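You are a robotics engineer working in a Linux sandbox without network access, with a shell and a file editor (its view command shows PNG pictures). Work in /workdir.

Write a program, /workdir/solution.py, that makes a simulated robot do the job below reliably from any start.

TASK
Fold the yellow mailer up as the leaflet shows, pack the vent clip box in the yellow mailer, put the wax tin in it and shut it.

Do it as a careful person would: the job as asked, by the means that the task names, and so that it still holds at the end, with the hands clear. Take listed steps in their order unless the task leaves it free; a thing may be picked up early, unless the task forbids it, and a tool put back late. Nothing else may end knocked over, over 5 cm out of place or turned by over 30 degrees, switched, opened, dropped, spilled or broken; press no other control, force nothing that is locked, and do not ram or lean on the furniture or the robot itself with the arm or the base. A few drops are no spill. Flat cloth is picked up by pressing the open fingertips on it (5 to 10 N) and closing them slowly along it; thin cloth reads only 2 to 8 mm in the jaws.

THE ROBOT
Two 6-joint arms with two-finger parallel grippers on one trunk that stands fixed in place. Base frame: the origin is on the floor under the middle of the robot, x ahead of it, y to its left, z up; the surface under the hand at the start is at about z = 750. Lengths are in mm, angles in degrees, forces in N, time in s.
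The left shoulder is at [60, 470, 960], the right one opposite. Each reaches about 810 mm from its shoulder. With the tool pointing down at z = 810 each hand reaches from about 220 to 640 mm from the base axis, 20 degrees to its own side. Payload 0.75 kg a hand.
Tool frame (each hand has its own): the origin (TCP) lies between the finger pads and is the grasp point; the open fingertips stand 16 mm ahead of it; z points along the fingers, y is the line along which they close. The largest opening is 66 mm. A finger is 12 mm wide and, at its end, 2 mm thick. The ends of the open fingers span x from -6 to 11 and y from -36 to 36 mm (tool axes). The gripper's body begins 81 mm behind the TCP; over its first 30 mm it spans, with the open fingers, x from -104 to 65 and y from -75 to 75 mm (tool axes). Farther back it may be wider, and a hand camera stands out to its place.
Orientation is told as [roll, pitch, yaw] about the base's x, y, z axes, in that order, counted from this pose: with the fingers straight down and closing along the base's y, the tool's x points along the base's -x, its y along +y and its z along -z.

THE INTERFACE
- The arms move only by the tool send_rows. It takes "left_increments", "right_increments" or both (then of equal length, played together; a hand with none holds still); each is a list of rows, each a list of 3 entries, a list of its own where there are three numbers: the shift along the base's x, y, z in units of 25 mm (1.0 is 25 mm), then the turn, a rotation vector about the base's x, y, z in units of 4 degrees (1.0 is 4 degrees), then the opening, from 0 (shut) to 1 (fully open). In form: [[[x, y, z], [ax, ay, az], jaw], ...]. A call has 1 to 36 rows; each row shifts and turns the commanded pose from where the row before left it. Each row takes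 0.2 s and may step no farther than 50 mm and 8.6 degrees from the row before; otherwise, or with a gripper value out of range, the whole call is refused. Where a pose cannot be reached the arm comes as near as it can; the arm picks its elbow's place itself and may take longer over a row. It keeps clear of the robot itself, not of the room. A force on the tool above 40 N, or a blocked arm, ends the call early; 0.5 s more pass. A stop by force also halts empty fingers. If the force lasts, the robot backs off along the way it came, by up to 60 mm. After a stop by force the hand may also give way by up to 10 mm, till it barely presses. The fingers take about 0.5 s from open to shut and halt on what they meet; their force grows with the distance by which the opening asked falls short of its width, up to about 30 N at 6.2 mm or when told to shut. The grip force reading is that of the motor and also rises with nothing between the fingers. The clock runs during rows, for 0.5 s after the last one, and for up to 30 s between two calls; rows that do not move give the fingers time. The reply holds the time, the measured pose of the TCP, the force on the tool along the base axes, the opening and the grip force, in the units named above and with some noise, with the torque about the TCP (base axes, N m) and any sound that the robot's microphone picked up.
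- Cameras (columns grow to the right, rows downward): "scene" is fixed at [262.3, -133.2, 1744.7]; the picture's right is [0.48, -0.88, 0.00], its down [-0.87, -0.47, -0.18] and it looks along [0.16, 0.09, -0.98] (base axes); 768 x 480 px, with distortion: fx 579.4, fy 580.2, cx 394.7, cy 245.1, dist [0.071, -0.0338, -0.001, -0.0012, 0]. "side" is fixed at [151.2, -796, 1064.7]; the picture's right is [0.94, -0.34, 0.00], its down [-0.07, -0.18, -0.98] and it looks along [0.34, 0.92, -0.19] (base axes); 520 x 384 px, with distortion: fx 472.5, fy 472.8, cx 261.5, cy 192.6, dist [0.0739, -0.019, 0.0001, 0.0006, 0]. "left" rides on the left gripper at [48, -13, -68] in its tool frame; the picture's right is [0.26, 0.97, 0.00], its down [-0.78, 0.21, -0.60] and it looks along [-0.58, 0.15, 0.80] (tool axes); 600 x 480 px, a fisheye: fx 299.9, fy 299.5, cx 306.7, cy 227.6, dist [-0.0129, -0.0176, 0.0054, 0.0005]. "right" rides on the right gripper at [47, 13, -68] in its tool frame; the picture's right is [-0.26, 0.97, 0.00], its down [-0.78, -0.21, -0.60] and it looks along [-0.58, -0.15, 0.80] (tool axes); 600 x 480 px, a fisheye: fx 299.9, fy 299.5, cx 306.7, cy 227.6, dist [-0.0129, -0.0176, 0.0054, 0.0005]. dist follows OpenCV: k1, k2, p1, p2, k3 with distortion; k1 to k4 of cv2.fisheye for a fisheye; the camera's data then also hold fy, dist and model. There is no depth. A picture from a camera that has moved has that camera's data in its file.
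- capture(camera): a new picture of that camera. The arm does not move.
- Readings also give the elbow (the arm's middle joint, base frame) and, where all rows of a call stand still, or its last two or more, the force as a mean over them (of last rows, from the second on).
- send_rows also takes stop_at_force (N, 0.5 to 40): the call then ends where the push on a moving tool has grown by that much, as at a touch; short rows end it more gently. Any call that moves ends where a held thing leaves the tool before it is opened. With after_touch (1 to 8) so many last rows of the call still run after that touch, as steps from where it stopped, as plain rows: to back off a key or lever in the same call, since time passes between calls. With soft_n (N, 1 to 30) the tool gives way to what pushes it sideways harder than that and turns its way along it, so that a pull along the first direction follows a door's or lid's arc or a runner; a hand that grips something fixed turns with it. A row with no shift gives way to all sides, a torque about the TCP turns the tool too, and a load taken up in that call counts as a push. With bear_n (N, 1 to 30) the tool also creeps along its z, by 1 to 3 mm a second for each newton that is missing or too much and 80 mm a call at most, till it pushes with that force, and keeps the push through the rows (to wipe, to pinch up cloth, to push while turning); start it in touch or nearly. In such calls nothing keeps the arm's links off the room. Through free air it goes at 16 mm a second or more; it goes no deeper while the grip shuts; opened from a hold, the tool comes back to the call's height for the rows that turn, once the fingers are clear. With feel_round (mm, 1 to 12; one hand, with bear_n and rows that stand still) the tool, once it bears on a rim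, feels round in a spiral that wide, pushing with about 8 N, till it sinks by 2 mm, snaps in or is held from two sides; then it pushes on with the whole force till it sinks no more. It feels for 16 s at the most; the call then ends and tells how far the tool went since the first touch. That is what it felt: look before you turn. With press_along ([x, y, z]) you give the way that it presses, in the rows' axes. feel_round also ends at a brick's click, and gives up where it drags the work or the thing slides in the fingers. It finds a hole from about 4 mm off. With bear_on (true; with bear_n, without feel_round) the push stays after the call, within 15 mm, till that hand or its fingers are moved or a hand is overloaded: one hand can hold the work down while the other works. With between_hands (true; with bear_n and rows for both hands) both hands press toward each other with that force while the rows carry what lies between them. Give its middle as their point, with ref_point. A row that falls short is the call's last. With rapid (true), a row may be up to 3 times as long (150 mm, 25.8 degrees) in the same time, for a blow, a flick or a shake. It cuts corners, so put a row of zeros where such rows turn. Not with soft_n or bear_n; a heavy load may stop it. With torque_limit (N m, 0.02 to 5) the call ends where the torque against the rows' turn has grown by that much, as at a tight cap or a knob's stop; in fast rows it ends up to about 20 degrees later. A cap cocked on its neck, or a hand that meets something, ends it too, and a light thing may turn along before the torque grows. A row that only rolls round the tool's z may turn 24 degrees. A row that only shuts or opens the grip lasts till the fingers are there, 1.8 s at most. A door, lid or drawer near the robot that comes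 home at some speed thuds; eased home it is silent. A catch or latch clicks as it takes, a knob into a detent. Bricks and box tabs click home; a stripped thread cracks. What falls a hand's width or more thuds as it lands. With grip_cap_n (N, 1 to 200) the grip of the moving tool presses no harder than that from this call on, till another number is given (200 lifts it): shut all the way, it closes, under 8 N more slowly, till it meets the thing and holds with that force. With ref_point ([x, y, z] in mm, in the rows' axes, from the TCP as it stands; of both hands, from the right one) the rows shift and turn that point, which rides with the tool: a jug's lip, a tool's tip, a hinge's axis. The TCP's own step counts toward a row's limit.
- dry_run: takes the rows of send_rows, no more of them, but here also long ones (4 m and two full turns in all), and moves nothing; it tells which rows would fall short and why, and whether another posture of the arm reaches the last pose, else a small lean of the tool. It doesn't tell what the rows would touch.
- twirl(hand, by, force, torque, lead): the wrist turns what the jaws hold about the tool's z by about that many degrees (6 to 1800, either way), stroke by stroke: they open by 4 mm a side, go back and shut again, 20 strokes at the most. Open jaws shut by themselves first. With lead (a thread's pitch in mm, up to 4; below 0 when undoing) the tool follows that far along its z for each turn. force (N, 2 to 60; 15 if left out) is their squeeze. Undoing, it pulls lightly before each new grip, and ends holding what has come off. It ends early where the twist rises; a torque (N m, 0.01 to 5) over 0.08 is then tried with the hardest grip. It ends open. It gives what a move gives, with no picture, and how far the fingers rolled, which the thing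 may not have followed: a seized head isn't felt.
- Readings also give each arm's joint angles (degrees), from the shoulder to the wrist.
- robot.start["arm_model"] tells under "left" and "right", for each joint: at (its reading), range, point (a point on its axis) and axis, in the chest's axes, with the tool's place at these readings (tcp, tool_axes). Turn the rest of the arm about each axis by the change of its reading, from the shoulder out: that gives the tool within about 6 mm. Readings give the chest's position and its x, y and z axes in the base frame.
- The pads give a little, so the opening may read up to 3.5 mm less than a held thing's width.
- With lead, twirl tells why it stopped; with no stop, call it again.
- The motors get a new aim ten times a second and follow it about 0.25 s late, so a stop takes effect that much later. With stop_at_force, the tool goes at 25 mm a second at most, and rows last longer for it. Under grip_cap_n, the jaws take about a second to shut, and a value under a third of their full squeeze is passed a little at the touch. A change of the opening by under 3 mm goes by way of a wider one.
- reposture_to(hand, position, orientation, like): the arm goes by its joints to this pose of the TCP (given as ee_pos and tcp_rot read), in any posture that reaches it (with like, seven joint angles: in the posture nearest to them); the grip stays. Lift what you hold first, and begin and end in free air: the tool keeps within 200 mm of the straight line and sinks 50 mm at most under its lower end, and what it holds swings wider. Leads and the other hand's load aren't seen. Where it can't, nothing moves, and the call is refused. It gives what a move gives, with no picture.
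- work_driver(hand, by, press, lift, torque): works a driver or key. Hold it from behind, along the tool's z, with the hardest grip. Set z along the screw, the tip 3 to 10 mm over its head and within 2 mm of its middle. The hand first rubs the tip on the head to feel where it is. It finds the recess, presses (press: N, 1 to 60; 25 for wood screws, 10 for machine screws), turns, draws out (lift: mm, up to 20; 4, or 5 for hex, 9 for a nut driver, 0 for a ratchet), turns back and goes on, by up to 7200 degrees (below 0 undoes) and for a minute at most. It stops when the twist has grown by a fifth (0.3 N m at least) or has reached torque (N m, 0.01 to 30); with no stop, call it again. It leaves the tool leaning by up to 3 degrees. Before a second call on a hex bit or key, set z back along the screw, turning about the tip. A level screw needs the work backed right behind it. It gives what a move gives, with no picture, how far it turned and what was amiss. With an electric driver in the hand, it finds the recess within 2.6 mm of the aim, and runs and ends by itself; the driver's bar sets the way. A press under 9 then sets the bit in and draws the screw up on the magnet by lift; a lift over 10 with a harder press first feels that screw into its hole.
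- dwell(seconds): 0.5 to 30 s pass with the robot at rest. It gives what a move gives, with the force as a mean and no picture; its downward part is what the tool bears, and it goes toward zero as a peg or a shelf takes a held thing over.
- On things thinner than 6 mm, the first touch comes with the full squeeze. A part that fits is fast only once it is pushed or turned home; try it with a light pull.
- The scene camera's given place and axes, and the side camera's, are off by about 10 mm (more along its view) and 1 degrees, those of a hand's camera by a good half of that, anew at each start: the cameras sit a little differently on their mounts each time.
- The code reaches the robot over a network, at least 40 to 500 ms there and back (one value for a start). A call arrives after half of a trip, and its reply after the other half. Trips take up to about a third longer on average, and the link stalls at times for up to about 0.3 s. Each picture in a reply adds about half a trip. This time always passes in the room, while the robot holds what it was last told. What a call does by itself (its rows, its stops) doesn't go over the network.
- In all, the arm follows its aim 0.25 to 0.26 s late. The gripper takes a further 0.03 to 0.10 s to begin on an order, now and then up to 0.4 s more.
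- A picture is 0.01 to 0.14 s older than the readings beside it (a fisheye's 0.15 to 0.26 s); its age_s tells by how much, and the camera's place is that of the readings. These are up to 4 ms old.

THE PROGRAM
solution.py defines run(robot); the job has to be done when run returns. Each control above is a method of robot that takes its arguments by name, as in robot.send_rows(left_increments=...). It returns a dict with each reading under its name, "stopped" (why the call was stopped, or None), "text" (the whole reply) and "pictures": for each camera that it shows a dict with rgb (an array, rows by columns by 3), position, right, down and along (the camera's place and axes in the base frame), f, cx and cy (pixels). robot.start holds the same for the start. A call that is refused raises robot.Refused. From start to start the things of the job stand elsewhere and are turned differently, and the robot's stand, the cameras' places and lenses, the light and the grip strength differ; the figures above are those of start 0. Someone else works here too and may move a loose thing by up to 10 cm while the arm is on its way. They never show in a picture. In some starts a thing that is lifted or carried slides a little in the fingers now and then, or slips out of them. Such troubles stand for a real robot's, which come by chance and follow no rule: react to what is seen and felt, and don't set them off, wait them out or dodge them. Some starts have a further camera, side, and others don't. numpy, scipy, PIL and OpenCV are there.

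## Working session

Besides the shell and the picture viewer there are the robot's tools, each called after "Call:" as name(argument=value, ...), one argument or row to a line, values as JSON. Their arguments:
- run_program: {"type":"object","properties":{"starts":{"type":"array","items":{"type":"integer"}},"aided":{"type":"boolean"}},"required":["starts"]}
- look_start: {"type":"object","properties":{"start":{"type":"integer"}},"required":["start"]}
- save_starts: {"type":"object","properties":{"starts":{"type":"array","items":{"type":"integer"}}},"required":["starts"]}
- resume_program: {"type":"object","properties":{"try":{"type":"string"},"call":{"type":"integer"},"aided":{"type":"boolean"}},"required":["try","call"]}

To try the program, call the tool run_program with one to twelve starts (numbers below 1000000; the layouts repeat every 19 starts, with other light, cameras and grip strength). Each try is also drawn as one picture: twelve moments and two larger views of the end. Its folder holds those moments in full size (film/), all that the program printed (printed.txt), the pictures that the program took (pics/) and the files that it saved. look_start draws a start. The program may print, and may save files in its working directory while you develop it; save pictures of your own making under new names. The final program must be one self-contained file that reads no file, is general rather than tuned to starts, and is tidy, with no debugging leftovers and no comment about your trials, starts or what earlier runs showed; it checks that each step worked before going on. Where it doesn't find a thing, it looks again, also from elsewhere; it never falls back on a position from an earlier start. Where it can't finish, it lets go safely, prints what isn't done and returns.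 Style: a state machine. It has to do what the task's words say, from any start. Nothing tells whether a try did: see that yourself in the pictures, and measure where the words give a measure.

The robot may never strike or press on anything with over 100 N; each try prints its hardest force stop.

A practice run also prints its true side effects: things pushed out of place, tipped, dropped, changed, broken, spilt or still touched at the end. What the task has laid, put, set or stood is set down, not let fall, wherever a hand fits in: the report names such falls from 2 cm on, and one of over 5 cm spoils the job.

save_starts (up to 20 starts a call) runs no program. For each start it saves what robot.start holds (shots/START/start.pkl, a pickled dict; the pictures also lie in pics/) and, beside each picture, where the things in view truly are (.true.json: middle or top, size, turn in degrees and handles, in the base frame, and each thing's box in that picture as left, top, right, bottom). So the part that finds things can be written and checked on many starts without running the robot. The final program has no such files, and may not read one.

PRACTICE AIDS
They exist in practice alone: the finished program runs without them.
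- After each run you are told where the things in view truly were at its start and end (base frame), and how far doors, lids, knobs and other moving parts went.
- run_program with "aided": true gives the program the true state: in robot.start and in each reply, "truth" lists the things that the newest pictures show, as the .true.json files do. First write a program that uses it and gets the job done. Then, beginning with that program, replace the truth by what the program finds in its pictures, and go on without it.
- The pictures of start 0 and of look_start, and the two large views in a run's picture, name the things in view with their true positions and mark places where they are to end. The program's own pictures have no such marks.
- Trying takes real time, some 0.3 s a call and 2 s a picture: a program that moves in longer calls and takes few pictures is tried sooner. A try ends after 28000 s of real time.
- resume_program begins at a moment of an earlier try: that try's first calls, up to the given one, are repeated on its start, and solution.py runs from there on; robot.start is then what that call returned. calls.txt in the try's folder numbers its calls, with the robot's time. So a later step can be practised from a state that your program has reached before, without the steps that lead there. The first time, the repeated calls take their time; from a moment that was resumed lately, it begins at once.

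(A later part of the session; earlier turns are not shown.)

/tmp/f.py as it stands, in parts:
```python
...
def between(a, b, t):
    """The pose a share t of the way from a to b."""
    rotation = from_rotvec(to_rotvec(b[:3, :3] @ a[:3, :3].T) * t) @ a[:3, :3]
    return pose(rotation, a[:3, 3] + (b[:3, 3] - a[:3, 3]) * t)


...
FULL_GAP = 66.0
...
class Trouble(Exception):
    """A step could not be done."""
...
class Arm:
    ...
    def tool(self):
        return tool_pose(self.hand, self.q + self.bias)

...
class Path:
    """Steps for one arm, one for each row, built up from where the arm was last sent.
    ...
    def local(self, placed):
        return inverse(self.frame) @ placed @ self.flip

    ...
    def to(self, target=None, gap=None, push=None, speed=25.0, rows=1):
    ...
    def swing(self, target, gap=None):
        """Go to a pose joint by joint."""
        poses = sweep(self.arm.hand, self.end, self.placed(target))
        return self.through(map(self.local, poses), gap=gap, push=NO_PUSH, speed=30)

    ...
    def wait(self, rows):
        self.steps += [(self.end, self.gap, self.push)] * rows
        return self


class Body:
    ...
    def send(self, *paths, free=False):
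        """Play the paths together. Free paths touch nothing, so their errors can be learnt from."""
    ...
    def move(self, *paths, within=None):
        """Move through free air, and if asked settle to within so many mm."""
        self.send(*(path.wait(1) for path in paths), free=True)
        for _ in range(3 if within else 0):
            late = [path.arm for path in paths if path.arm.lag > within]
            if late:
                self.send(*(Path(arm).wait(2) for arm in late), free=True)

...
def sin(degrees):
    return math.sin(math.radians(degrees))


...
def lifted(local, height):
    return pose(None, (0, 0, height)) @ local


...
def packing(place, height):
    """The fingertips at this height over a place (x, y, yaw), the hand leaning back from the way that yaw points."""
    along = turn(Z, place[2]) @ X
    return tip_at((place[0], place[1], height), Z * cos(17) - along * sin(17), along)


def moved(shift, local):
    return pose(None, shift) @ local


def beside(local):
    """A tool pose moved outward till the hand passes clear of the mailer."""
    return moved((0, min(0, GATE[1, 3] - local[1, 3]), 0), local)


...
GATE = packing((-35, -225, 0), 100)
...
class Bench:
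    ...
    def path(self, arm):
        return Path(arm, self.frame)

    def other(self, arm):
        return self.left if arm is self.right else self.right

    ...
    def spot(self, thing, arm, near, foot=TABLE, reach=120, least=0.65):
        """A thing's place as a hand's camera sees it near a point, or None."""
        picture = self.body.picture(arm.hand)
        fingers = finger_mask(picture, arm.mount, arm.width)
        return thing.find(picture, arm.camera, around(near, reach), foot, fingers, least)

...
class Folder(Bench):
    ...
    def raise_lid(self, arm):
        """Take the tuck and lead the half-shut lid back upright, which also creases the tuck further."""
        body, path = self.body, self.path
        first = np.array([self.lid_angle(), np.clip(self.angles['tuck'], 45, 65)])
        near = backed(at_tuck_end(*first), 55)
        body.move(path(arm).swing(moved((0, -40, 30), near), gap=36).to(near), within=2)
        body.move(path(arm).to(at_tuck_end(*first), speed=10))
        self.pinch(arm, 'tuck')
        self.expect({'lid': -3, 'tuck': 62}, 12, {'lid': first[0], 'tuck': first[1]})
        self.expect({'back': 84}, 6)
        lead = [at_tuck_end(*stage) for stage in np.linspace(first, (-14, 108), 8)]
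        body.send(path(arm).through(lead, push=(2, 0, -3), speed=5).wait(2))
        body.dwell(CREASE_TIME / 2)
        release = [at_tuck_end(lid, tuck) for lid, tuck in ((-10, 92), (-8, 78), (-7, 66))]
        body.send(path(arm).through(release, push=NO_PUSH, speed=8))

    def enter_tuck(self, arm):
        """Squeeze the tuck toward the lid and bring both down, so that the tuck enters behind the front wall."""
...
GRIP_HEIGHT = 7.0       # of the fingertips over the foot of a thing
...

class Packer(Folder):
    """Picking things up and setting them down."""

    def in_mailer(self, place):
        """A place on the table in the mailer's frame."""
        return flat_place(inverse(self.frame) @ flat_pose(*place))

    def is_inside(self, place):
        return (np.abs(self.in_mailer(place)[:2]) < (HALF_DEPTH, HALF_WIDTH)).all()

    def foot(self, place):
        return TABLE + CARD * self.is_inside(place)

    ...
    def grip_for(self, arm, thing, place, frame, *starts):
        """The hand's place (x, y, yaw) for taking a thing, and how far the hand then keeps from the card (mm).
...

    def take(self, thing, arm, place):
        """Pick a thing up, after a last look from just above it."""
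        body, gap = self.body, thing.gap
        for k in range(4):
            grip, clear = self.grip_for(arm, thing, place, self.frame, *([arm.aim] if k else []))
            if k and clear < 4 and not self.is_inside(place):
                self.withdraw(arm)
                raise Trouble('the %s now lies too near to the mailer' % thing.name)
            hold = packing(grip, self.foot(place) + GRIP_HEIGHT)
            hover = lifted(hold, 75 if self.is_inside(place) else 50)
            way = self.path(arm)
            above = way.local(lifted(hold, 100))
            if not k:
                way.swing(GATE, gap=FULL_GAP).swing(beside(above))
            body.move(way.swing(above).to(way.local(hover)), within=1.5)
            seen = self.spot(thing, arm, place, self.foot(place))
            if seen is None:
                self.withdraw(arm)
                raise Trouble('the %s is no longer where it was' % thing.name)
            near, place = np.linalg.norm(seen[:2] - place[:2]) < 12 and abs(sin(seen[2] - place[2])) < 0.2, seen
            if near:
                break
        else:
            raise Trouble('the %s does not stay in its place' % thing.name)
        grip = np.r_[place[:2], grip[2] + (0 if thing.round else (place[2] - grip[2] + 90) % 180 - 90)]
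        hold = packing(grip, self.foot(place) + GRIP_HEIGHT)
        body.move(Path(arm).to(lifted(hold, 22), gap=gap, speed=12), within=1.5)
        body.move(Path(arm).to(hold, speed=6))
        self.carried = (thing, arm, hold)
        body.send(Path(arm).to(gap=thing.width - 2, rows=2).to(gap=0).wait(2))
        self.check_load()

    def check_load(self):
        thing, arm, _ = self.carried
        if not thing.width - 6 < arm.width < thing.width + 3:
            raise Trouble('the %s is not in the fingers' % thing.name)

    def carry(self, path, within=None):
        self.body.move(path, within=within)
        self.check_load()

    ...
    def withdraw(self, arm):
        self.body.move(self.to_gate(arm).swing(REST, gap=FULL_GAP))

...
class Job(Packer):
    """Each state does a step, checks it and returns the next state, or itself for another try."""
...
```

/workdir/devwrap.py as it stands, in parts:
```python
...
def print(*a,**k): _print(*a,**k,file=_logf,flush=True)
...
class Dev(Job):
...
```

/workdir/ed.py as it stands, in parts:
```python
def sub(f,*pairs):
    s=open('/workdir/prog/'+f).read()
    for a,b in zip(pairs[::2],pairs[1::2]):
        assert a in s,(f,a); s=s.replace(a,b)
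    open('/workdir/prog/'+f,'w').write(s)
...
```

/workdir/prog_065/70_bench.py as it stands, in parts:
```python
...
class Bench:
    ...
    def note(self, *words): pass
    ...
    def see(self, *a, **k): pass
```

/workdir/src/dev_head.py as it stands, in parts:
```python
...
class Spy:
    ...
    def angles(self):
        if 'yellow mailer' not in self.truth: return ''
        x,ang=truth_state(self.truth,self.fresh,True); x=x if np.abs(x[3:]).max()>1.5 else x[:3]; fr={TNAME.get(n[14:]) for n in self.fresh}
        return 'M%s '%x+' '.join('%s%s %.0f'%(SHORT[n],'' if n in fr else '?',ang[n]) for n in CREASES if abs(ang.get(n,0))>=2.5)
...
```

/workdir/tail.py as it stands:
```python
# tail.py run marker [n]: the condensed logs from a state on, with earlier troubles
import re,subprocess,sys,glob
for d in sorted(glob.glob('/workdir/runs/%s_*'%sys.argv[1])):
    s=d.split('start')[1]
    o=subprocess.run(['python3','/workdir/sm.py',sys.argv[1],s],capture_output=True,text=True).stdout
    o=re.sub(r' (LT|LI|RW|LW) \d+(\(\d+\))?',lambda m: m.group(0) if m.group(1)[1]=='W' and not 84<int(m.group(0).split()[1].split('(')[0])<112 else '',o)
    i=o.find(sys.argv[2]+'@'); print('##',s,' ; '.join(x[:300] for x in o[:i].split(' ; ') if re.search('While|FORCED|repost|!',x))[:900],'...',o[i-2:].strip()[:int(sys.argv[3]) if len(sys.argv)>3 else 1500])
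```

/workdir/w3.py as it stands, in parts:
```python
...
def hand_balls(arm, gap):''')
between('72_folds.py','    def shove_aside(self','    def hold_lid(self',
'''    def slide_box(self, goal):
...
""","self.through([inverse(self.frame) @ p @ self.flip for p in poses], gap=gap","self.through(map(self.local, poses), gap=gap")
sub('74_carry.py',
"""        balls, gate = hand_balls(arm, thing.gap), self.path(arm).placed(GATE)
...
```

View /workdir/pics/m1.png

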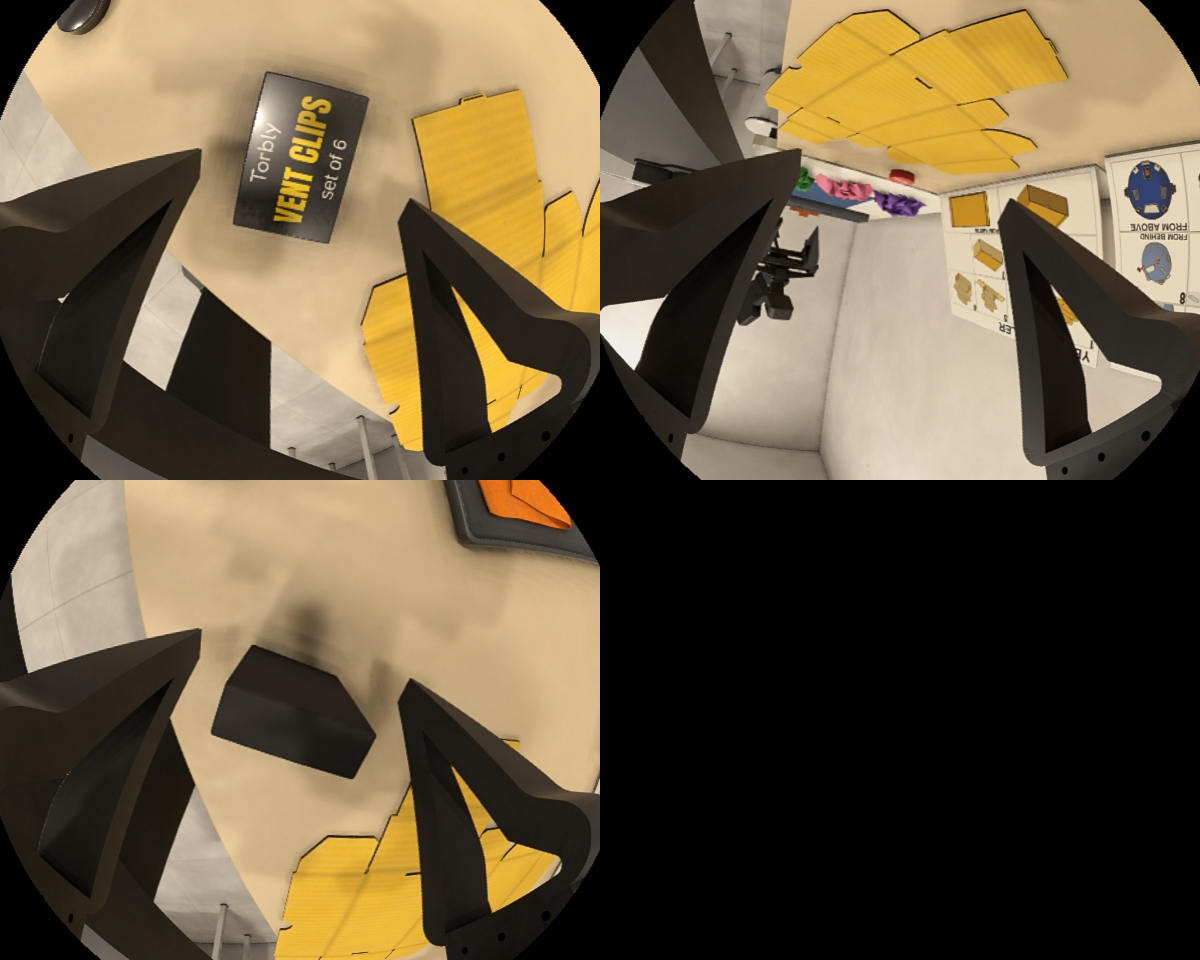

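```bash
cd /workdir; cat > /tmp/e.py <<'EOF'
from ed import *
sub('72_folds.py','(-14, 108), 8)','(-30, 129), 9)','push=(2, 0, -3), speed=5','push=(3, 0, -3), speed=5','((-10, 92), (-8, 78), (-7, 66))','((-18, 106), (-10, 86), (-6, 68))')
between('74_carry.py','    def take(self, thing, arm, place):','    def check_load(self):','''    def take(self, thing, arm, place):
        """Pick a thing up, following it with the hand's camera in case it is moved."""
        body = self.body
        for k in range(5):
            grip, clear = self.grip_for(arm, thing, place, self.frame, *([arm.aim] if k else []))
            if k and clear < 4 and not self.is_inside(place):
                self.withdraw(arm)
                raise Trouble('the %s now lies too near to the mailer' % thing.name)
            hold = packing(grip, self.foot(place) + GRIP_HEIGHT)
            hover = lifted(hold, 75 if self.is_inside(place) else 50)
            way = self.path(arm)
            above = way.local(lifted(hold, 100))
            if not k:
                way.swing(GATE, gap=FULL_GAP).swing(beside(above))
            body.move(way.swing(above).to(way.local(hover)), within=1.5)
            before, place = place, self.spot(thing, arm, place, self.foot(place))
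            if place is None:
                self.withdraw(arm)
                raise Trouble('the %s is no longer where it was' % thing.name)
            if is_near(place, before, 12):
                grip = np.r_[place[:2], grip[2] + (0 if thing.round else (place[2] - grip[2] + 90) % 180 - 90)]
                hold = packing(grip, self.foot(place) + GRIP_HEIGHT)
                if self.straddle(thing, arm, place, hold):
                    self.carried = (thing, arm, hold)
                    body.send(Path(arm).to(gap=thing.width - 2, rows=2).to(gap=0).wait(2))
                    self.see('held', a=arm)
                    return self.check_load()
                body.move(Path(arm).to(lifted(hold, 30), speed=8).to(lifted(hold, 75), gap=FULL_GAP, speed=14))
        self.withdraw(arm)
        raise Trouble('the %s does not stay in its place' % thing.name)

    def straddle(self, thing, arm, place, hold):
        """Lower the open fingers on either side of a thing, unless it has gone or a finger lands on it."""
        self.body.move(Path(arm).to(lifted(hold, 24), gap=thing.gap, speed=12), within=1.5)
        seen = self.spot(thing, arm, place, self.foot(place), 60, 0.55)
        if seen is None or not is_near(seen, place, 5):
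            return False
        self.body.send(Path(arm).to(hold, speed=6).wait(1))
        self.note('straddle', arm.tool[2, 3] - hold[2, 3])
        return arm.tool[2, 3] < hold[2, 3] + 4.5

''')
sub('74_carry.py','''class Packer(Folder):''','''def is_near(place, other, distance):
    return np.linalg.norm(place[:2] - other[:2]) < distance and abs(sin(place[2] - other[2])) < 0.2


class Packer(Folder):''')
EOF
PYTHONPATH=. python3 /tmp/e.py
cat > x3.py <<'EOF'
LAY={(349,65):'L1',(367,-27):'L2',(351,-79):'E',(353,0):'E',(357,-109):'E'}
def case(s):
    c=[t['centre'] for t in s.body.robot.start['truth'] if t['name']=='yellow mailer'][0]
    k=min(LAY,key=lambda k:abs(k[0]-c[0])+abs(k[1]-c[1])); return LAY[k] if abs(k[0]-c[0])+abs(k[1]-c[1])<3 else ''
def first(s): return s.tries[s.state]==1
def _enter_tuck(s,arm):
    if case(s)=='E' and first(s):
        print('FORCED shallow tuck'); s.angles['front']-=50; Job.enter_tuck(s,arm); s.angles['front']+=50; return
    Job.enter_tuck(s,arm)
Dev.enter_tuck=_enter_tuck
DONE=set()
def _straddle(s,thing,arm,place,hold):
    if case(s)[:1]=='L' and thing.name not in DONE:
        DONE.add(thing.name); d=hold[:3,1]*20; print('FORCED offset',case(s))
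        if case(s)=='L1': place=place+np.r_[d[:2],0]
        return Job.straddle(s,thing,arm,place,moved(d,hold))
    return Job.straddle(s,thing,arm,place,hold)
Dev.straddle=_straddle
EOF
python3 b2.py -p -x x3.py; python3 final.py /tmp/f.py; python3 fake.py 0 | tail -32 | grep -i "take\|strad\|^t \|looks" | cut -c1-200
```

```text
dupes []
2295 lines
```

Call:
run_program(
  starts=[115,116,122,123,125],
  aided=true,
)

```text
start 115: the program ran to its end; ended at 1086 s after 494 calls; force stops 0; side effects: none; picture: runs/067_start115/film.png
truly, at the start (base frame, mm): yellow mailer middle [353.0, 0.0, 751.0], turned -69.0 degrees; vent clip box middle [478.0, 285.0, 758.0], turned -34.0 degrees; yellow mailer inside top [357.0, 1.0, 753.0], turned -69.0 degrees; wax tin middle [531.0, -134.0, 758.0], turned -68.0 degrees; yellow mailer right front ear middle [322.0, -130.0, 751.0], turned to -0.0 degrees (shut 90.0, open 0.0); yellow mailer right outer wall middle [396.0, -115.0, 751.0], turned to -0.0 degrees (shut 90.0, open 0.0); yellow mailer right wall top middle [408.0, -146.0, 751.0], turned to -0.0 degrees (shut 90.0, open 0.0); yellow mailer front wall middle [282.0, -27.0, 751.0], turned to 0.0 degrees (shut 90.0, open 0.0); yellow mailer right inner wall middle [419.0, -176.0, 751.0], turned to -0.0 degrees (shut 90.0, open 0.0); yellow mailer right back ear middle [461.0, -77.0, 751.0], turned to 0.0 degrees (shut 90.0, open 0.0); yellow mailer back wall middle [424.0, 26.0, 751.0], turned to -0.0 degrees (shut 90.0, open 0.0); yellow mailer left front ear middle [245.0, 76.0, 751.0], turned to -0.0 degrees (shut 90.0, open 0.0); yellow mailer right lid wing middle [530.0, -44.0, 751.0], turned to 0.0 degrees (shut 90.0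, open 0.0); yellow mailer left back ear middle [384.0, 129.0, 751.0], turned to 0.0 degrees (shut 90.0, open 0.0); yellow mailer left inner wall middle [287.0, 175.0, 751.0], turned to -0.0 degrees (shut 90.0, open 0.0); yellow mailer left wall top middle [298.0, 146.0, 751.0], turned to -0.0 degrees (shut 90.0, open 0.0)
truly, at the end (base frame, mm): yellow mailer middle [378.0, 4.0, 751.0], turned -82.0 degrees; vent clip box middle [377.0, 43.0, 761.0], turned 6.0 degrees; yellow mailer inside top [382.0, 4.0, 753.0], turned -82.0 degrees; wax tin middle [383.0, -22.0, 761.0], turned -74.0 degrees; yellow mailer left lid wing middle [387.0, 86.0, 847.0], turned to 96.0 degrees (shut 90.0, open 0.0); yellow mailer left wall top middle [365.0, 92.0, 810.0], turned to 90.3 degrees (shut 90.0, open 0.0); yellow mailer right wall top middle [391.0, -86.0, 811.0], turned to 77.9 degrees (shut 90.0, open 0.0); yellow mailer right lid wing middle [410.0, -73.0, 847.0], turned to 95.2 degrees (shut 90.0, open 0.0); yellow mailer left outer wall middle [364.0, 96.0, 781.0], turned to 89.9 degrees (shut 90.0, open 0.0); yellow mailer left front ear middle [336.0, 88.0, 781.0], turned to 90.2 degrees (shut 90.0, open 0.0); yellow mailer right front ear middle [362.0, -90.0, 781.0], turned to 89.3 degrees (shut 90.0, open 0.0); yellow mailer left inner wall middle [365.0, 89.0, 782.0], turned to 89.0 degrees (shut 90.0, open 0.0); yellow mailer left back ear middle [394.0, 97.0, 782.0], turned to 89.4 degrees (shut 90.0, open 0.0); yellow mailer right outer wall middle [392.0, -89.0, 781.0], turned to 89.6 degrees (shut 90.0, open 0.0); yellow mailer right inner wall middle [391.0, -82.0, 783.0], turned to 101.2 degrees (shut 90.0, open 0.0); yellow mailer right back ear middle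 [421.0, -81.0, 782.0], turned to 89.3 degrees (shut 90.0, open 0.0)
truly, parts that move: yellow mailer right front ear turns from 90 (shut) to 0 (open) degrees: -0 at the start, -16.8 to 146.3 on the way, 89.3 at the end; yellow mailer right outer wall turns from 90 (shut) to 0 (open) degrees: -0 at the start, -0 to 90.5 on the way, 89.6 at the end; yellow mailer right wall top turns from 90 (shut) to 0 (open) degrees: -0 at the start, -0.7 to 81.9 on the way, 77.9 at the end; yellow mailer front wall turns from 90 (shut) to 0 (open) degrees: 0 at the start, 0 to 144.2 on the way, 84.3 at the end; yellow mailer right inner wall turns from 90 (shut) to 0 (open) degrees: -0 at the start, -0 to 108.9 on the way, 101.2 at the end; yellow mailer right back ear turns from 90 (shut) to 0 (open) degrees: 0 at the start, -5.4 to 141.9 on the way, 89.3 at the end; yellow mailer back wall turns from 90 (shut) to 0 (open) degrees: -0 at the start, -0 to 138.3 on the way, 82.6 at the end; yellow mailer left front ear turns from 90 (shut) to 0 (open) degrees: -0 at the start, -16.8 to 152.2 on the way, 90.2 at the end

start 116: the program ran to its end; ended at 802 s after 367 calls; force stops 0; side effects: none; picture: runs/067_start116/film.png
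truly, at the start (base frame, mm): yellow mailer middle [349.0, 65.0, 751.0], turned -106.0 degrees; vent clip box middle [538.0, 235.0, 758.0], turned 8.0 degrees; yellow mailer inside top [353.0, 64.0, 753.0], turned -106.0 degrees; wax tin middle [555.0, -213.0, 758.0], turned -40.0 degrees; yellow mailer left outer wall middle [382.0, 183.0, 751.0], turned to -0.0 degrees (shut 90.0, open 0.0); yellow mailer left wall top middle [391.0, 215.0, 751.0], turned to -0.0 degrees (shut 90.0, open 0.0); yellow mailer left inner wall middle [400.0, 245.0, 751.0], turned to -0.0 degrees (shut 90.0, open 0.0); yellow mailer left front ear middle [307.0, 191.0, 751.0], turned to -0.0 degrees (shut 90.0, open 0.0); yellow mailer left back ear middle [451.0, 150.0, 751.0], turned to 0.0 degrees (shut 90.0, open 0.0); yellow mailer front wall middle [276.0, 85.0, 751.0], turned to 0.0 degrees (shut 90.0, open 0.0); yellow mailer back wall middle [422.0, 44.0, 751.0], turned to -0.0 degrees (shut 90.0, open 0.0); yellow mailer left lid wing middle [521.0, 123.0, 751.0], turned to 0.0 degrees (shut 90.0, open 0.0); yellow mailer lid middle [494.0, 24.0, 751.0], turned to -0.0 degrees (shut 90.0, open 0.0); green cloth middle [308.0, -416.0, 769.0]; pink cloth middle [461.0, -438.0, 764.0]; yellow mailer right front ear middle [247.0, -21.0, 751.0], turned to -0.0 degrees (shut 90.0, open 0.0)
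truly, at the end (base frame, mm): yellow mailer middle [364.0, 30.0, 751.0], turned -90.0 degrees; vent clip box middle [368.0, 66.0, 761.0], turned -3.0 degrees; yellow mailer inside top [368.0, 30.0, 753.0], turned -90.0 degrees; wax tin middle [370.0, 2.0, 761.0], turned -52.0 degrees; green cloth middle [308.0, -416.0, 769.0]; pivot cap middle [315.0, 465.0, 756.0], turned -90.0 degrees; yellow mailer left wall top middle [365.0, 120.0, 811.0], turned to 84.3 degrees (shut 90.0, open 0.0); yellow mailer left front ear middle [338.0, 120.0, 780.0], turned to 89.4 degrees (shut 90.0, open 0.0); pink cloth middle [461.0, -438.0, 764.0]; yellow mailer left outer wall middle [365.0, 124.0, 781.0], turned to 89.5 degrees (shut 90.0, open 0.0); yellow mailer left inner wall middle [365.0, 116.0, 783.0], turned to 94.9 degrees (shut 90.0, open 0.0); yellow mailer left lid wing middle [368.0, 110.0, 787.0], turned to 96.4 degrees (shut 90.0, open 0.0); spoiler middle [315.0, 550.0, 758.0], turned -90.0 degrees; yellow mailer left back ear middle [391.0, 120.0, 779.0], turned to 89.4 degrees (shut 90.0, open 0.0); yellow mailer right wall top middle [364.0, -60.0, 811.0], turned to 81.6 degrees (shut 90.0, open 0.0); pivot cap middle [380.0, 565.0, 756.0], turned -90.0 degrees
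truly, parts that move: yellow mailer left outer wall turns from 90 (shut) to 0 (open) degrees: -0 at the start, -0.1 to 90.6 on the way, 89.5 at the end; yellow mailer left wall top turns from 90 (shut) to 0 (open) degrees: -0 at the start, -1.5 to 98.2 on the way, 84.3 at the end; yellow mailer left inner wall turns from 90 (shut) to 0 (open) degrees: -0 at the start, -0 to 103.4 on the way, 94.9 at the end; yellow mailer left front ear turns from 90 (shut) to 0 (open) degrees: -0 at the start, -14.1 to 147.1 on the way, 89.4 at the end; yellow mailer left back ear turns from 90 (shut) to 0 (open) degrees: 0 at the start, -5.2 to 144.9 on the way, 89.4 at the end; yellow mailer front wall turns from 90 (shut) to 0 (open) degrees: 0 at the start, 0 to 143.2 on the way, 89.3 at the end; yellow mailer back wall turns from 90 (shut) to 0 (open) degrees: -0 at the start, -0 to 138.2 on the way, 91.3 at the end; yellow mailer left lid wing turns from 90 (shut) to 0 (open) degrees: 0 at the start, 0 to 163.4 on the way, 96.4 at the end

start 122: the program ran to its end; ended at 1297 s after 556 calls; force stops 0; side effects: none; picture: runs/067_start122/film.png
truly, at the start (base frame, mm): yellow mailer middle [357.0, -109.0, 751.0], turned -96.0 degrees; vent clip box middle [462.0, 168.0, 758.0], turned -141.0 degrees; yellow mailer inside top [361.0, -109.0, 753.0], turned -96.0 degrees; wax tin middle [591.0, -323.0, 758.0], turned -115.0 degrees; yellow mailer left inner wall middle [378.0, 78.0, 751.0], turned to -0.0 degrees (shut 90.0, open 0.0); yellow mailer left wall top middle [375.0, 46.0, 751.0], turned to -0.0 degrees (shut 90.0, open 0.0); yellow mailer left outer wall middle [371.0, 13.0, 751.0], turned to -0.0 degrees (shut 90.0, open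 0.0); yellow mailer left front ear middle [295.0, 9.0, 751.0], turned to -0.0 degrees (shut 90.0, open 0.0); yellow mailer left back ear middle [443.0, -8.0, 751.0], turned to 0.0 degrees (shut 90.0, open 0.0); yellow mailer right inner wall middle [336.0, -296.0, 751.0], turned to -0.0 degrees (shut 90.0, open 0.0); yellow mailer right wall top middle [340.0, -264.0, 751.0], turned to -0.0 degrees (shut 90.0, open 0.0); yellow mailer front wall middle [282.0, -101.0, 751.0], turned to 0.0 degrees (shut 90.0, open 0.0); yellow mailer right back ear middle [419.0, -227.0, 751.0], turned to 0.0 degrees (shut 90.0, open 0.0); yellow mailer left lid wing middle [518.0, -23.0, 751.0], turned to 0.0 degrees (shut 90.0, open 0.0); yellow mailer right outer wall middle [343.0, -231.0, 751.0], turned to -0.0 degrees (shut 90.0, open 0.0); yellow mailer right lid wing middle [495.0, -228.0, 751.0], turned to 0.0 degrees (shut 90.0, open 0.0)
truly, at the end (base frame, mm): yellow mailer middle [366.0, -13.0, 751.0], turned -90.0 degrees; vent clip box middle [376.0, 25.0, 761.0], turned 179.0 degrees; yellow mailer inside top [370.0, -13.0, 753.0], turned -90.0 degrees; wax tin middle [385.0, -39.0, 761.0], turned -130.0 degrees; yellow mailer right wall top middle [366.0, -103.0, 811.0], turned to 79.0 degrees (shut 90.0, open 0.0); yellow mailer left wall top middle [366.0, 78.0, 811.0], turned to 78.0 degrees (shut 90.0, open 0.0); yellow mailer right lid wing middle [377.0, -93.0, 828.0], turned to 95.9 degrees (shut 90.0, open 0.0); yellow mailer left lid wing middle [378.0, 67.0, 828.0], turned to 95.2 degrees (shut 90.0, open 0.0); yellow mailer right front ear middle [335.0, -103.0, 782.0], turned to 89.3 degrees (shut 90.0, open 0.0); yellow mailer right outer wall middle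 [366.0, -106.0, 781.0], turned to 89.5 degrees (shut 90.0, open 0.0); yellow mailer left front ear middle [335.0, 78.0, 782.0], turned to 89.3 degrees (shut 90.0, open 0.0); yellow mailer left outer wall middle [366.0, 81.0, 781.0], turned to 89.5 degrees (shut 90.0, open 0.0); pivot cap middle [315.0, 315.0, 756.0], turned -90.0 degrees; yellow mailer right inner wall middle [366.0, -99.0, 783.0], turned to 100.1 degrees (shut 90.0, open 0.0); yellow mailer left inner wall middle [366.0, 74.0, 783.0], turned to 101.2 degrees (shut 90.0, open 0.0); yellow mailer right back ear middle [398.0, -103.0, 783.0], turned to 89.3 degrees (shut 90.0, open 0.0)
truly, parts that move: yellow mailer left inner wall turns from 90 (shut) to 0 (open) degrees: -0 at the start, -0 to 101.4 on the way, 101.2 at the end; yellow mailer left wall top turns from 90 (shut) to 0 (open) degrees: -0 at the start, -1.4 to 99 on the way, 78 at the end; yellow mailer left outer wall turns from 90 (shut) to 0 (open) degrees: -0 at the start, -0.1 to 90.6 on the way, 89.5 at the end; yellow mailer left front ear turns from 90 (shut) to 0 (open) degrees: -0 at the start, -18.1 to 149.1 on the way, 89.3 at the end; yellow mailer left back ear turns from 90 (shut) to 0 (open) degrees: 0 at the start, -5.5 to 147.1 on the way, 89.4 at the end; yellow mailer right inner wall turns from 90 (shut) to 0 (open) degrees: -0 at the start, -0 to 107.1 on the way, 100.1 at the end; yellow mailer right wall top turns from 90 (shut) to 0 (open) degrees: -0 at the start, -0.8 to 85 on the way, 79 at the end; yellow mailer front wall turns from 90 (shut) to 0 (open) degrees: 0 at the start, 0 to 144.7 on the way, 81.1 at the end

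start 123: the program ran to its end; ended at 862 s after 447 calls; force stops 0; side effects: none; picture: runs/067_start123/film.png
truly, at the start (base frame, mm): yellow mailer middle [367.0, -27.0, 751.0], turned -109.0 degrees; vent clip box middle [343.0, 211.0, 758.0], turned 36.0 degrees; yellow mailer inside top [371.0, -29.0, 753.0], turned -109.0 degrees; wax tin middle [520.0, -273.0, 758.0], turned 160.0 degrees; yellow mailer left front ear middle [333.0, 101.0, 751.0], turned to -0.0 degrees (shut 90.0, open 0.0); yellow mailer right outer wall middle [326.0, -144.0, 751.0], turned to -0.0 degrees (shut 90.0, open 0.0); yellow mailer right wall top middle [315.0, -175.0, 751.0], turned to -0.0 degrees (shut 90.0, open 0.0); yellow mailer right inner wall middle [305.0, -205.0, 751.0], turned to -0.0 degrees (shut 90.0, open 0.0); yellow mailer right front ear middle [260.0, -107.0, 751.0], turned to -0.0 degrees (shut 90.0, open 0.0); yellow mailer left outer wall middle [408.0, 89.0, 751.0], turned to -0.0 degrees (shut 90.0, open 0.0); yellow mailer left wall top middle [418.0, 120.0, 751.0], turned to -0.0 degrees (shut 90.0, open 0.0); yellow mailer right back ear middle [401.0, -156.0, 751.0], turned to 0.0 degrees (shut 90.0, open 0.0); yellow mailer left inner wall middle [429.0, 150.0, 751.0], turned to -0.0 degrees (shut 90.0, open 0.0); yellow mailer front wall middle [296.0, -2.0, 751.0], turned to 0.0 degrees (shut 90.0, open 0.0); yellow mailer back wall middle [439.0, -53.0, 751.0], turned to -0.0 degrees (shut 90.0, open 0.0); yellow mailer left back ear middle [474.0, 52.0, 751.0], turned to 0.0 degrees (shut 90.0, open 0.0)
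truly, at the end (base frame, mm): yellow mailer middle [365.0, -11.0, 751.0], turned -91.0 degrees; vent clip box middle [370.0, 32.0, 761.0], turned -1.0 degrees; yellow mailer inside top [369.0, -12.0, 753.0], turned -91.0 degrees; wax tin middle [372.0, -38.0, 761.0], turned 144.0 degrees; pivot cap middle [315.0, 365.0, 756.0], turned -90.0 degrees; spoiler middle [315.0, 450.0, 758.0], turned -90.0 degrees; pivot cap middle [380.0, 465.0, 756.0], turned -90.0 degrees; green cloth middle [308.0, -516.0, 769.0]; yellow mailer right wall top middle [363.0, -102.0, 811.0], turned to 80.6 degrees (shut 90.0, open 0.0); orange cloth middle [497.0, 390.0, 757.0]; yellow mailer right front ear middle [336.0, -101.0, 780.0], turned to 89.4 degrees (shut 90.0, open 0.0); yellow mailer left wall top middle [367.0, 79.0, 811.0], turned to 80.3 degrees (shut 90.0, open 0.0); yellow mailer right outer wall middle [363.0, -105.0, 781.0], turned to 89.6 degrees (shut 90.0, open 0.0); yellow mailer right inner wall middle [363.0, -98.0, 783.0], turned to 98.6 degrees (shut 90.0, open 0.0); yellow mailer right lid wing middle [366.0, -92.0, 787.0], turned to 95.3 degrees (shut 90.0, open 0.0); yellow mailer right back ear middle [389.0, -102.0, 780.0], turned to 89.4 degrees (shut 90.0, open 0.0)
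truly, parts that move: yellow mailer left front ear turns from 90 (shut) to 0 (open) degrees: -0 at the start, -13.9 to 148.2 on the way, 89.4 at the end; yellow mailer right outer wall turns from 90 (shut) to 0 (open) degrees: -0 at the start, -0 to 90.5 on the way, 89.6 at the end; yellow mailer right wall top turns from 90 (shut) to 0 (open) degrees: -0 at the start, -0.8 to 83.7 on the way, 80.6 at the end; yellow mailer right inner wall turns from 90 (shut) to 0 (open) degrees: -0 at the start, -0 to 108.8 on the way, 98.6 at the end; yellow mailer right front ear turns from 90 (shut) to 0 (open) degrees: -0 at the start, -13.9 to 147.1 on the way, 89.4 at the end; yellow mailer left outer wall turns from 90 (shut) to 0 (open) degrees: -0 at the start, -0.1 to 90.6 on the way, 89.6 at the end; yellow mailer left wall top turns from 90 (shut) to 0 (open) degrees: -0 at the start, -1.3 to 95.6 on the way, 80.3 at the end; yellow mailer right back ear turns from 90 (shut) to 0 (open) degrees: 0 at the start, -5.8 to 144 on the way, 89.4 at the end

start 125: the program ran to its end; ended at 1004 s after 485 calls; force stops 0; side effects: none; picture: runs/067_start125/film.png
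truly, at the start (base frame, mm): yellow mailer middle [351.0, -79.0, 751.0], turned -87.0 degrees; vent clip box middle [490.0, 162.0, 758.0], turned -86.0 degrees; yellow mailer inside top [355.0, -79.0, 753.0], turned -87.0 degrees; wax tin middle [498.0, -309.0, 758.0], turned -136.0 degrees; yellow mailer right outer wall middle [358.0, -202.0, 751.0], turned to -0.0 degrees (shut 90.0, open 0.0); yellow mailer right wall top middle [360.0, -235.0, 751.0], turned to -0.0 degrees (shut 90.0, open 0.0); yellow mailer right inner wall middle [362.0, -266.0, 751.0], turned to -0.0 degrees (shut 90.0, open 0.0); yellow mailer left inner wall middle [341.0, 109.0, 751.0], turned to -0.0 degrees (shut 90.0, open 0.0); yellow mailer left wall top middle [343.0, 77.0, 751.0], turned to -0.0 degrees (shut 90.0, open 0.0); yellow mailer right back ear middle [432.0, -185.0, 751.0], turned to 0.0 degrees (shut 90.0, open 0.0); yellow mailer right front ear middle [283.0, -193.0, 751.0], turned to -0.0 degrees (shut 90.0, open 0.0); yellow mailer left outer wall middle [345.0, 44.0, 751.0], turned to -0.0 degrees (shut 90.0, open 0.0); yellow mailer left front ear middle [271.0, 27.0, 751.0], turned to -0.0 degrees (shut 90.0, open 0.0); yellow mailer left back ear middle [420.0, 35.0, 751.0], turned to 0.0 degrees (shut 90.0, open 0.0); yellow mailer right lid wing middle [507.0, -174.0, 751.0], turned to 0.0 degrees (shut 90.0, open 0.0); yellow mailer back wall middle [428.0, -75.0, 751.0], turned to -0.0 degrees (shut 90.0, open 0.0)
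truly, at the end (base frame, mm): yellow mailer middle [369.0, -6.0, 751.0], turned -90.0 degrees; vent clip box middle [372.0, 32.0, 761.0], turned -4.0 degrees; yellow mailer inside top [373.0, -6.0, 753.0], turned -90.0 degrees; wax tin middle [372.0, -33.0, 761.0], turned -150.0 degrees; pivot cap middle [315.0, 315.0, 756.0], turned -90.0 degrees; spoiler middle [315.0, 400.0, 758.0], turned -90.0 degrees; pivot cap middle [380.0, 415.0, 756.0], turned -90.0 degrees; yellow mailer right wall top middle [369.0, -97.0, 811.0], turned to 78.5 degrees (shut 90.0, open 0.0); orange cloth middle [497.0, 341.0, 757.0]; yellow mailer right front ear middle [344.0, -97.0, 779.0], turned to 89.4 degrees (shut 90.0, open 0.0); green cloth middle [308.0, -566.0, 769.0]; yellow mailer right outer wall middle [369.0, -100.0, 781.0], turned to 89.6 degrees (shut 90.0, open 0.0); yellow mailer left wall top middle [369.0, 84.0, 811.0], turned to 77.5 degrees (shut 90.0, open 0.0); yellow mailer right inner wall middle [369.0, -93.0, 783.0], turned to 100.7 degrees (shut 90.0, open 0.0); yellow mailer right lid wing middle [384.0, -86.0, 786.0], turned to 96.3 degrees (shut 90.0, open 0.0); yellow mailer right back ear middle [401.0, -96.0, 783.0], turned to 89.7 degrees (shut 90.0, open 0.0)
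truly, parts that move: yellow mailer right outer wall turns from 90 (shut) to 0 (open) degrees: -0 at the start, -0 to 90.5 on the way, 89.6 at the end; yellow mailer right wall top turns from 90 (shut) to 0 (open) degrees: -0 at the start, -0.9 to 85 on the way, 78.5 at the end; yellow mailer right inner wall turns from 90 (shut) to 0 (open) degrees: -0 at the start, -0 to 103.1 on the way, 100.7 at the end; yellow mailer left inner wall turns from 90 (shut) to 0 (open) degrees: -0 at the start, -0 to 101.6 on the way, 101.6 at the end; yellow mailer left wall top turns from 90 (shut) to 0 (open) degrees: -0 at the start, -1.4 to 97 on the way, 77.5 at the end; yellow mailer right back ear turns from 90 (shut) to 0 (open) degrees: 0 at the start, -5.1 to 142.7 on the way, 89.7 at the end; yellow mailer right front ear turns from 90 (shut) to 0 (open) degrees: -0 at the start, -13.6 to 147.3 on the way, 89.4 at the end; yellow mailer left outer wall turns from 90 (shut) to 0 (open) degrees: -0 at the start, -0.1 to 90.6 on the way, 89.7 at the end
```

```bash
cd /workdir; python3 tail.py 067 shl 1900; grep -h -B1 -A1 "straddle\|FORCED off" runs/067*/log.txt | grep -v "^--\|held" | sed 's/  */ /g' | cut -c1-80 | paste -sd';' | cut -c1-5000
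```

```text
## 115  ... 24shl@348 <squeezed> <slid> |[17 -2 -0] <hold> FORCED shallow tuck <sq open> F 81 LID 71 TUCK 70 While shutting the lid: the lid does not go home. ; 25shl@369 |[17 -2 -0] F 83 LID 46 TUCK 45 ; 26rel@376 <hold> F25 |[16 -2 -0] F 83 LID 46 <raised> M[13 1 7] LID 4 TUCK 97 |[32 -1 7] e[2 -0 -0] F 82 B 84 LID 25 TUCK 50 ; 27shl@395 <hold> TUCK 45 <sq open> M[2 2 2] LID 80 TUCK 57 While shutting the lid: the lid does not go home. ; 28shl@408 |[34 -0 9] F 83 LID 48 TUCK 44 RW 114(95) ; 29rel@415 <squeezed> <slid> |[16 0 -0] F 84 <hold> F26 |[16 0 -0] F 84 LID 49 <raised> M[14 4 8] LID 2 TUCK 100 |[33 4 8] F 83 B 81 LID 28 TUCK 48 ; 30shl@445 <hold> <sq open> LID 74 TUCK 68 <home> F30 TUCK 32 While shutting the lid: the lid does not go home. ; 31shl@455 |[33 4 8] F 84 LID 47 TUCK 53 RW 117(95) ; 32rel@462 <squeezed> <slid> |[15 -1 0] F 85 RT 82(78) RW 116(95) <hold> F27 RT 78 |[15 -0 0] F 85 LID 48 RT 82(78) RW 116(95) <raised> M[15 4 8] LID 1 TUCK 101 RT 78 |[31 4 8] F 84 B 85 LID 21 TUCK 51 RT 82(78) RW 115(95) Not done: shutting the lid, taking the hands away. end t1086
## 116 17pab@211 FORCED offset L1 225 box left [546 237 2] 0.77 true[544 234 758 8] straddle -0.4065333344450437 |[5 8 -2] |[6 10 -2] packed [ 1.3 31.6 -1.7] ; 18pat@247 FORCED offset L1 254 tin right [560 -216 0] 0.71 true[560 -214 758 -40] straddle -0.66580531542877 |[7 9 -2] 271 tin right [349 15 0] 0.58 true[351 15 840 -53] |[6 9 -2] packed [  5.  -28.6   2.2] ... 23shl@337 <squeezed> <slid> |[15 2 -0] <hold> <sq open> LID 65 TUCK 99 <squared> F 89 B? 91 LID 92 |[16 -0 -1] F 89 LID 87 TUCK 89 ; 24.retire@366 The mailer is folded, packed and shut. end t802
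## 122 21pat@293 297 tin right None 0.62 true[609 -265 758 64] While packing the wax tin: the wax tin is no longer where it was. ... 27shl@413 <squeezed> <slid> |[15 1 0] <hold> FORCED shallow tuck <sq open> F 81 LID 71 TUCK 70 <home> F30 F 82 LID 84 TUCK 34 While shutting the lid: the lid does not go home. ; 28shl@434 |[16 0 0] F 83 LID 48 TUCK 53 ; 29rel@441 <hold> TUCK 48 |[15 -2 1] F 83 LID 48 TUCK 56(48) <raised> M[13 -3 7] TILT[6 -0 7] LID 16 TUCK 98 |[29 -6 8] F 82 B 79 LID 29 TUCK 48 ; 30shl@463 <hold> <sq open> LID 81 TUCK 58 <home> F33 TUCK 30 While shutting the lid: the lid does not go home. ; 31shl@473 |[32 -6 8] e[2 -0 0] F 83 LID 52 TUCK 49 RW 117(96) ; 32rel@480 <hold> |[30 -7 8] F 83 LID 54 RW 117(96) <raised> M[29 -9 11] TILT[21 -0 26] TUCK 91 |[64 -1 18] F 83 B 80 LID 33 TUCK 44 RW 120(96) ; 33shl@502 ; 34rel@502 <squeezed> <slid> |[16 -0 -0] F 84 B 80 RW 118(96) <hold> F26 |[15 -1 -0] F 84 B 79 LID 33 TUCK 40(46) RW 116(96) <raised> M[22 -6 12] LID 6 TUCK 104 |[38 -7 11] F 83 B 80 LID 29 TUCK 48 RW 120(96) ; 35shl@532 <squeezed> <slid> M[2 0 -0] |[16 0 0] F 84 B 79 RW 115(96) <hold> <sq open> LID 82 TUCK 60 <home> F34 F 81 TUCK 30 While shutting the lid: the lid does not go home. Not done: shutting the lid, taking the hands away. end t1297
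## 123 2mar@25 aside vent clip box [345.2 208.5  36. ] [556. 204.] FORCED offset L2 straddle 10.323466995385957 straddle -0.18506532807202802 ; 20pat@300 FORCED offset L2 straddle 11.874128353659216 straddle -3.194665895968228 |[2 -1 -2] 329 tin right None 0.42 true[342 -39 841 -31] |[-2 -2 -0] packed [  9.3 -25.9   0.4] ... 25shl@411 <squeezed> <slid> |[18 -1 -0] <hold> <sq open> LID 65 TUCK 98 <squared> M[-2 -1 -1] F 89 B? 91 LID 92 |[17 -2 -1] F 89 LID 95 TUCK 82 ; 26.retire@446 The mailer is folded, packed and shut. end t862
## 125  ... 25shl@379 <squeezed> <slid> |[16 1 0] <hold> FORCED shallow tuck <sq open> F 81 LID 69 TUCK 70 While shutting the lid: the lid does not go home. ; 26shl@403 |[16 -1 -1] F 82 LID 44 TUCK 53 ; 27rel@410 <hold> F30 TUCK 48 |[16 -3 -1] F 82 LID 44 TUCK 54(48) <raised> M[15 -4 10] LID 12 TUCK 96 |[31 -6 9] F 81 B 79 LID 33 TUCK 44 ; 28shl@431 ; 29rel@431 <hold> F29 |[32 -7 9] F 81 B 80 LID 30 <raised> M[21 -7 12] LID 7 TUCK 103 |[55 -11 21] F 82 B 79 LID 26 TUCK 48 ; 30shl@452 <squeezed> <slid> M[3 -2 -0] |[17 -2 -0] F 82 B 79 <hold> <sq open> LID 79 TUCK 82 <squared> F 91 B? 79 LID 104 TUCK 74 |[18 -3 -1] e[2 -0 -0] F 91 LID 98 TUCK 91 ; 31.retire@484 The mailer is folded, packed and shut. end t1004
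 spot34 tin right [533 -132 0] 0.94 true[533 -134 758 -68]; straddle 0.10156680376053373; spot241 box left [481 286 -34] 0.86 true[481 286 758 -34]; straddle 0.4597488990052625; spot275 tin right [559 -214 0] 0.94 true[559 -215 758 -69]; straddle -0.002044982000938944; spot218 box left [544 236 6] 0.86 true[544 234 758 8];FORCED offset L1; spot220 box left [545 234 10] 0.81 true[544 234 758 8]; spot225 box left [546 237 2] 0.77 true[544 234 758 8]; straddle -0.4065333344450437; spot252 tin right [559 -216 0] 0.96 true[560 -214 758 -40];FORCED offset L1; spot254 tin right [560 -216 0] 0.71 true[560 -214 758 -40]; spot262 tin right [559 -216 0] 0.96 true[560 -214 758 -40]; straddle -0.66580531542877; spot33 box left [461 171 38] 0.89 true[463 171 758 39]; straddle -0.4288669797250577; spot271 box left [557 200 -10] 0.84 true[559 198 758 -10]; straddle 0.6119156378867956; spot328 tin right [608 -264 0] 0.95 true[609 -265 758 64]; straddle -0.23778340251521968; spot31 box left [345 208 36] 0.94 true[345 210 758 36];FORCED offset L2; spot34 box left [345 208 36] 0.83 true[345 210 758 36]; straddle 10.323466995385957; spot39 box left [342 214 36] 0.94 true[342 215 758 36]; spot41 box left [342 214 36] 0.91 true[342 215 758 36]; straddle -0.18506532807202802; spot276 box left [557 204 -12] 0.90 true[556 202 758 -10]; straddle 0.19787851065666473; spot305 tin right [524 -272 0] 0.94 true[525 -273 758 -20];FORCED offset L2; spot310 tin right [524 -272 0] 0.85 true[525 -273 758 -20]; straddle 11.874128353659216; spot317 tin right [525 -268 0] 0.89 true[527 -269 758 -19]; spot320 tin right [525 -267 0] 0.94 true[527 -269 758 -19]; straddle -3.194665895968228; spot39 box left [492 154 -90] 0.79 true[492 154 758 -87]; straddle -0.8504961657919239; spot258 box left [554 190 -10] 0.83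 true[554 189 758 -8]; straddle -0.4351977793905917; spot290 tin right [492 -316 0] 0.95 true[493 -317 758 43]; straddle -0.5594578179715199
```

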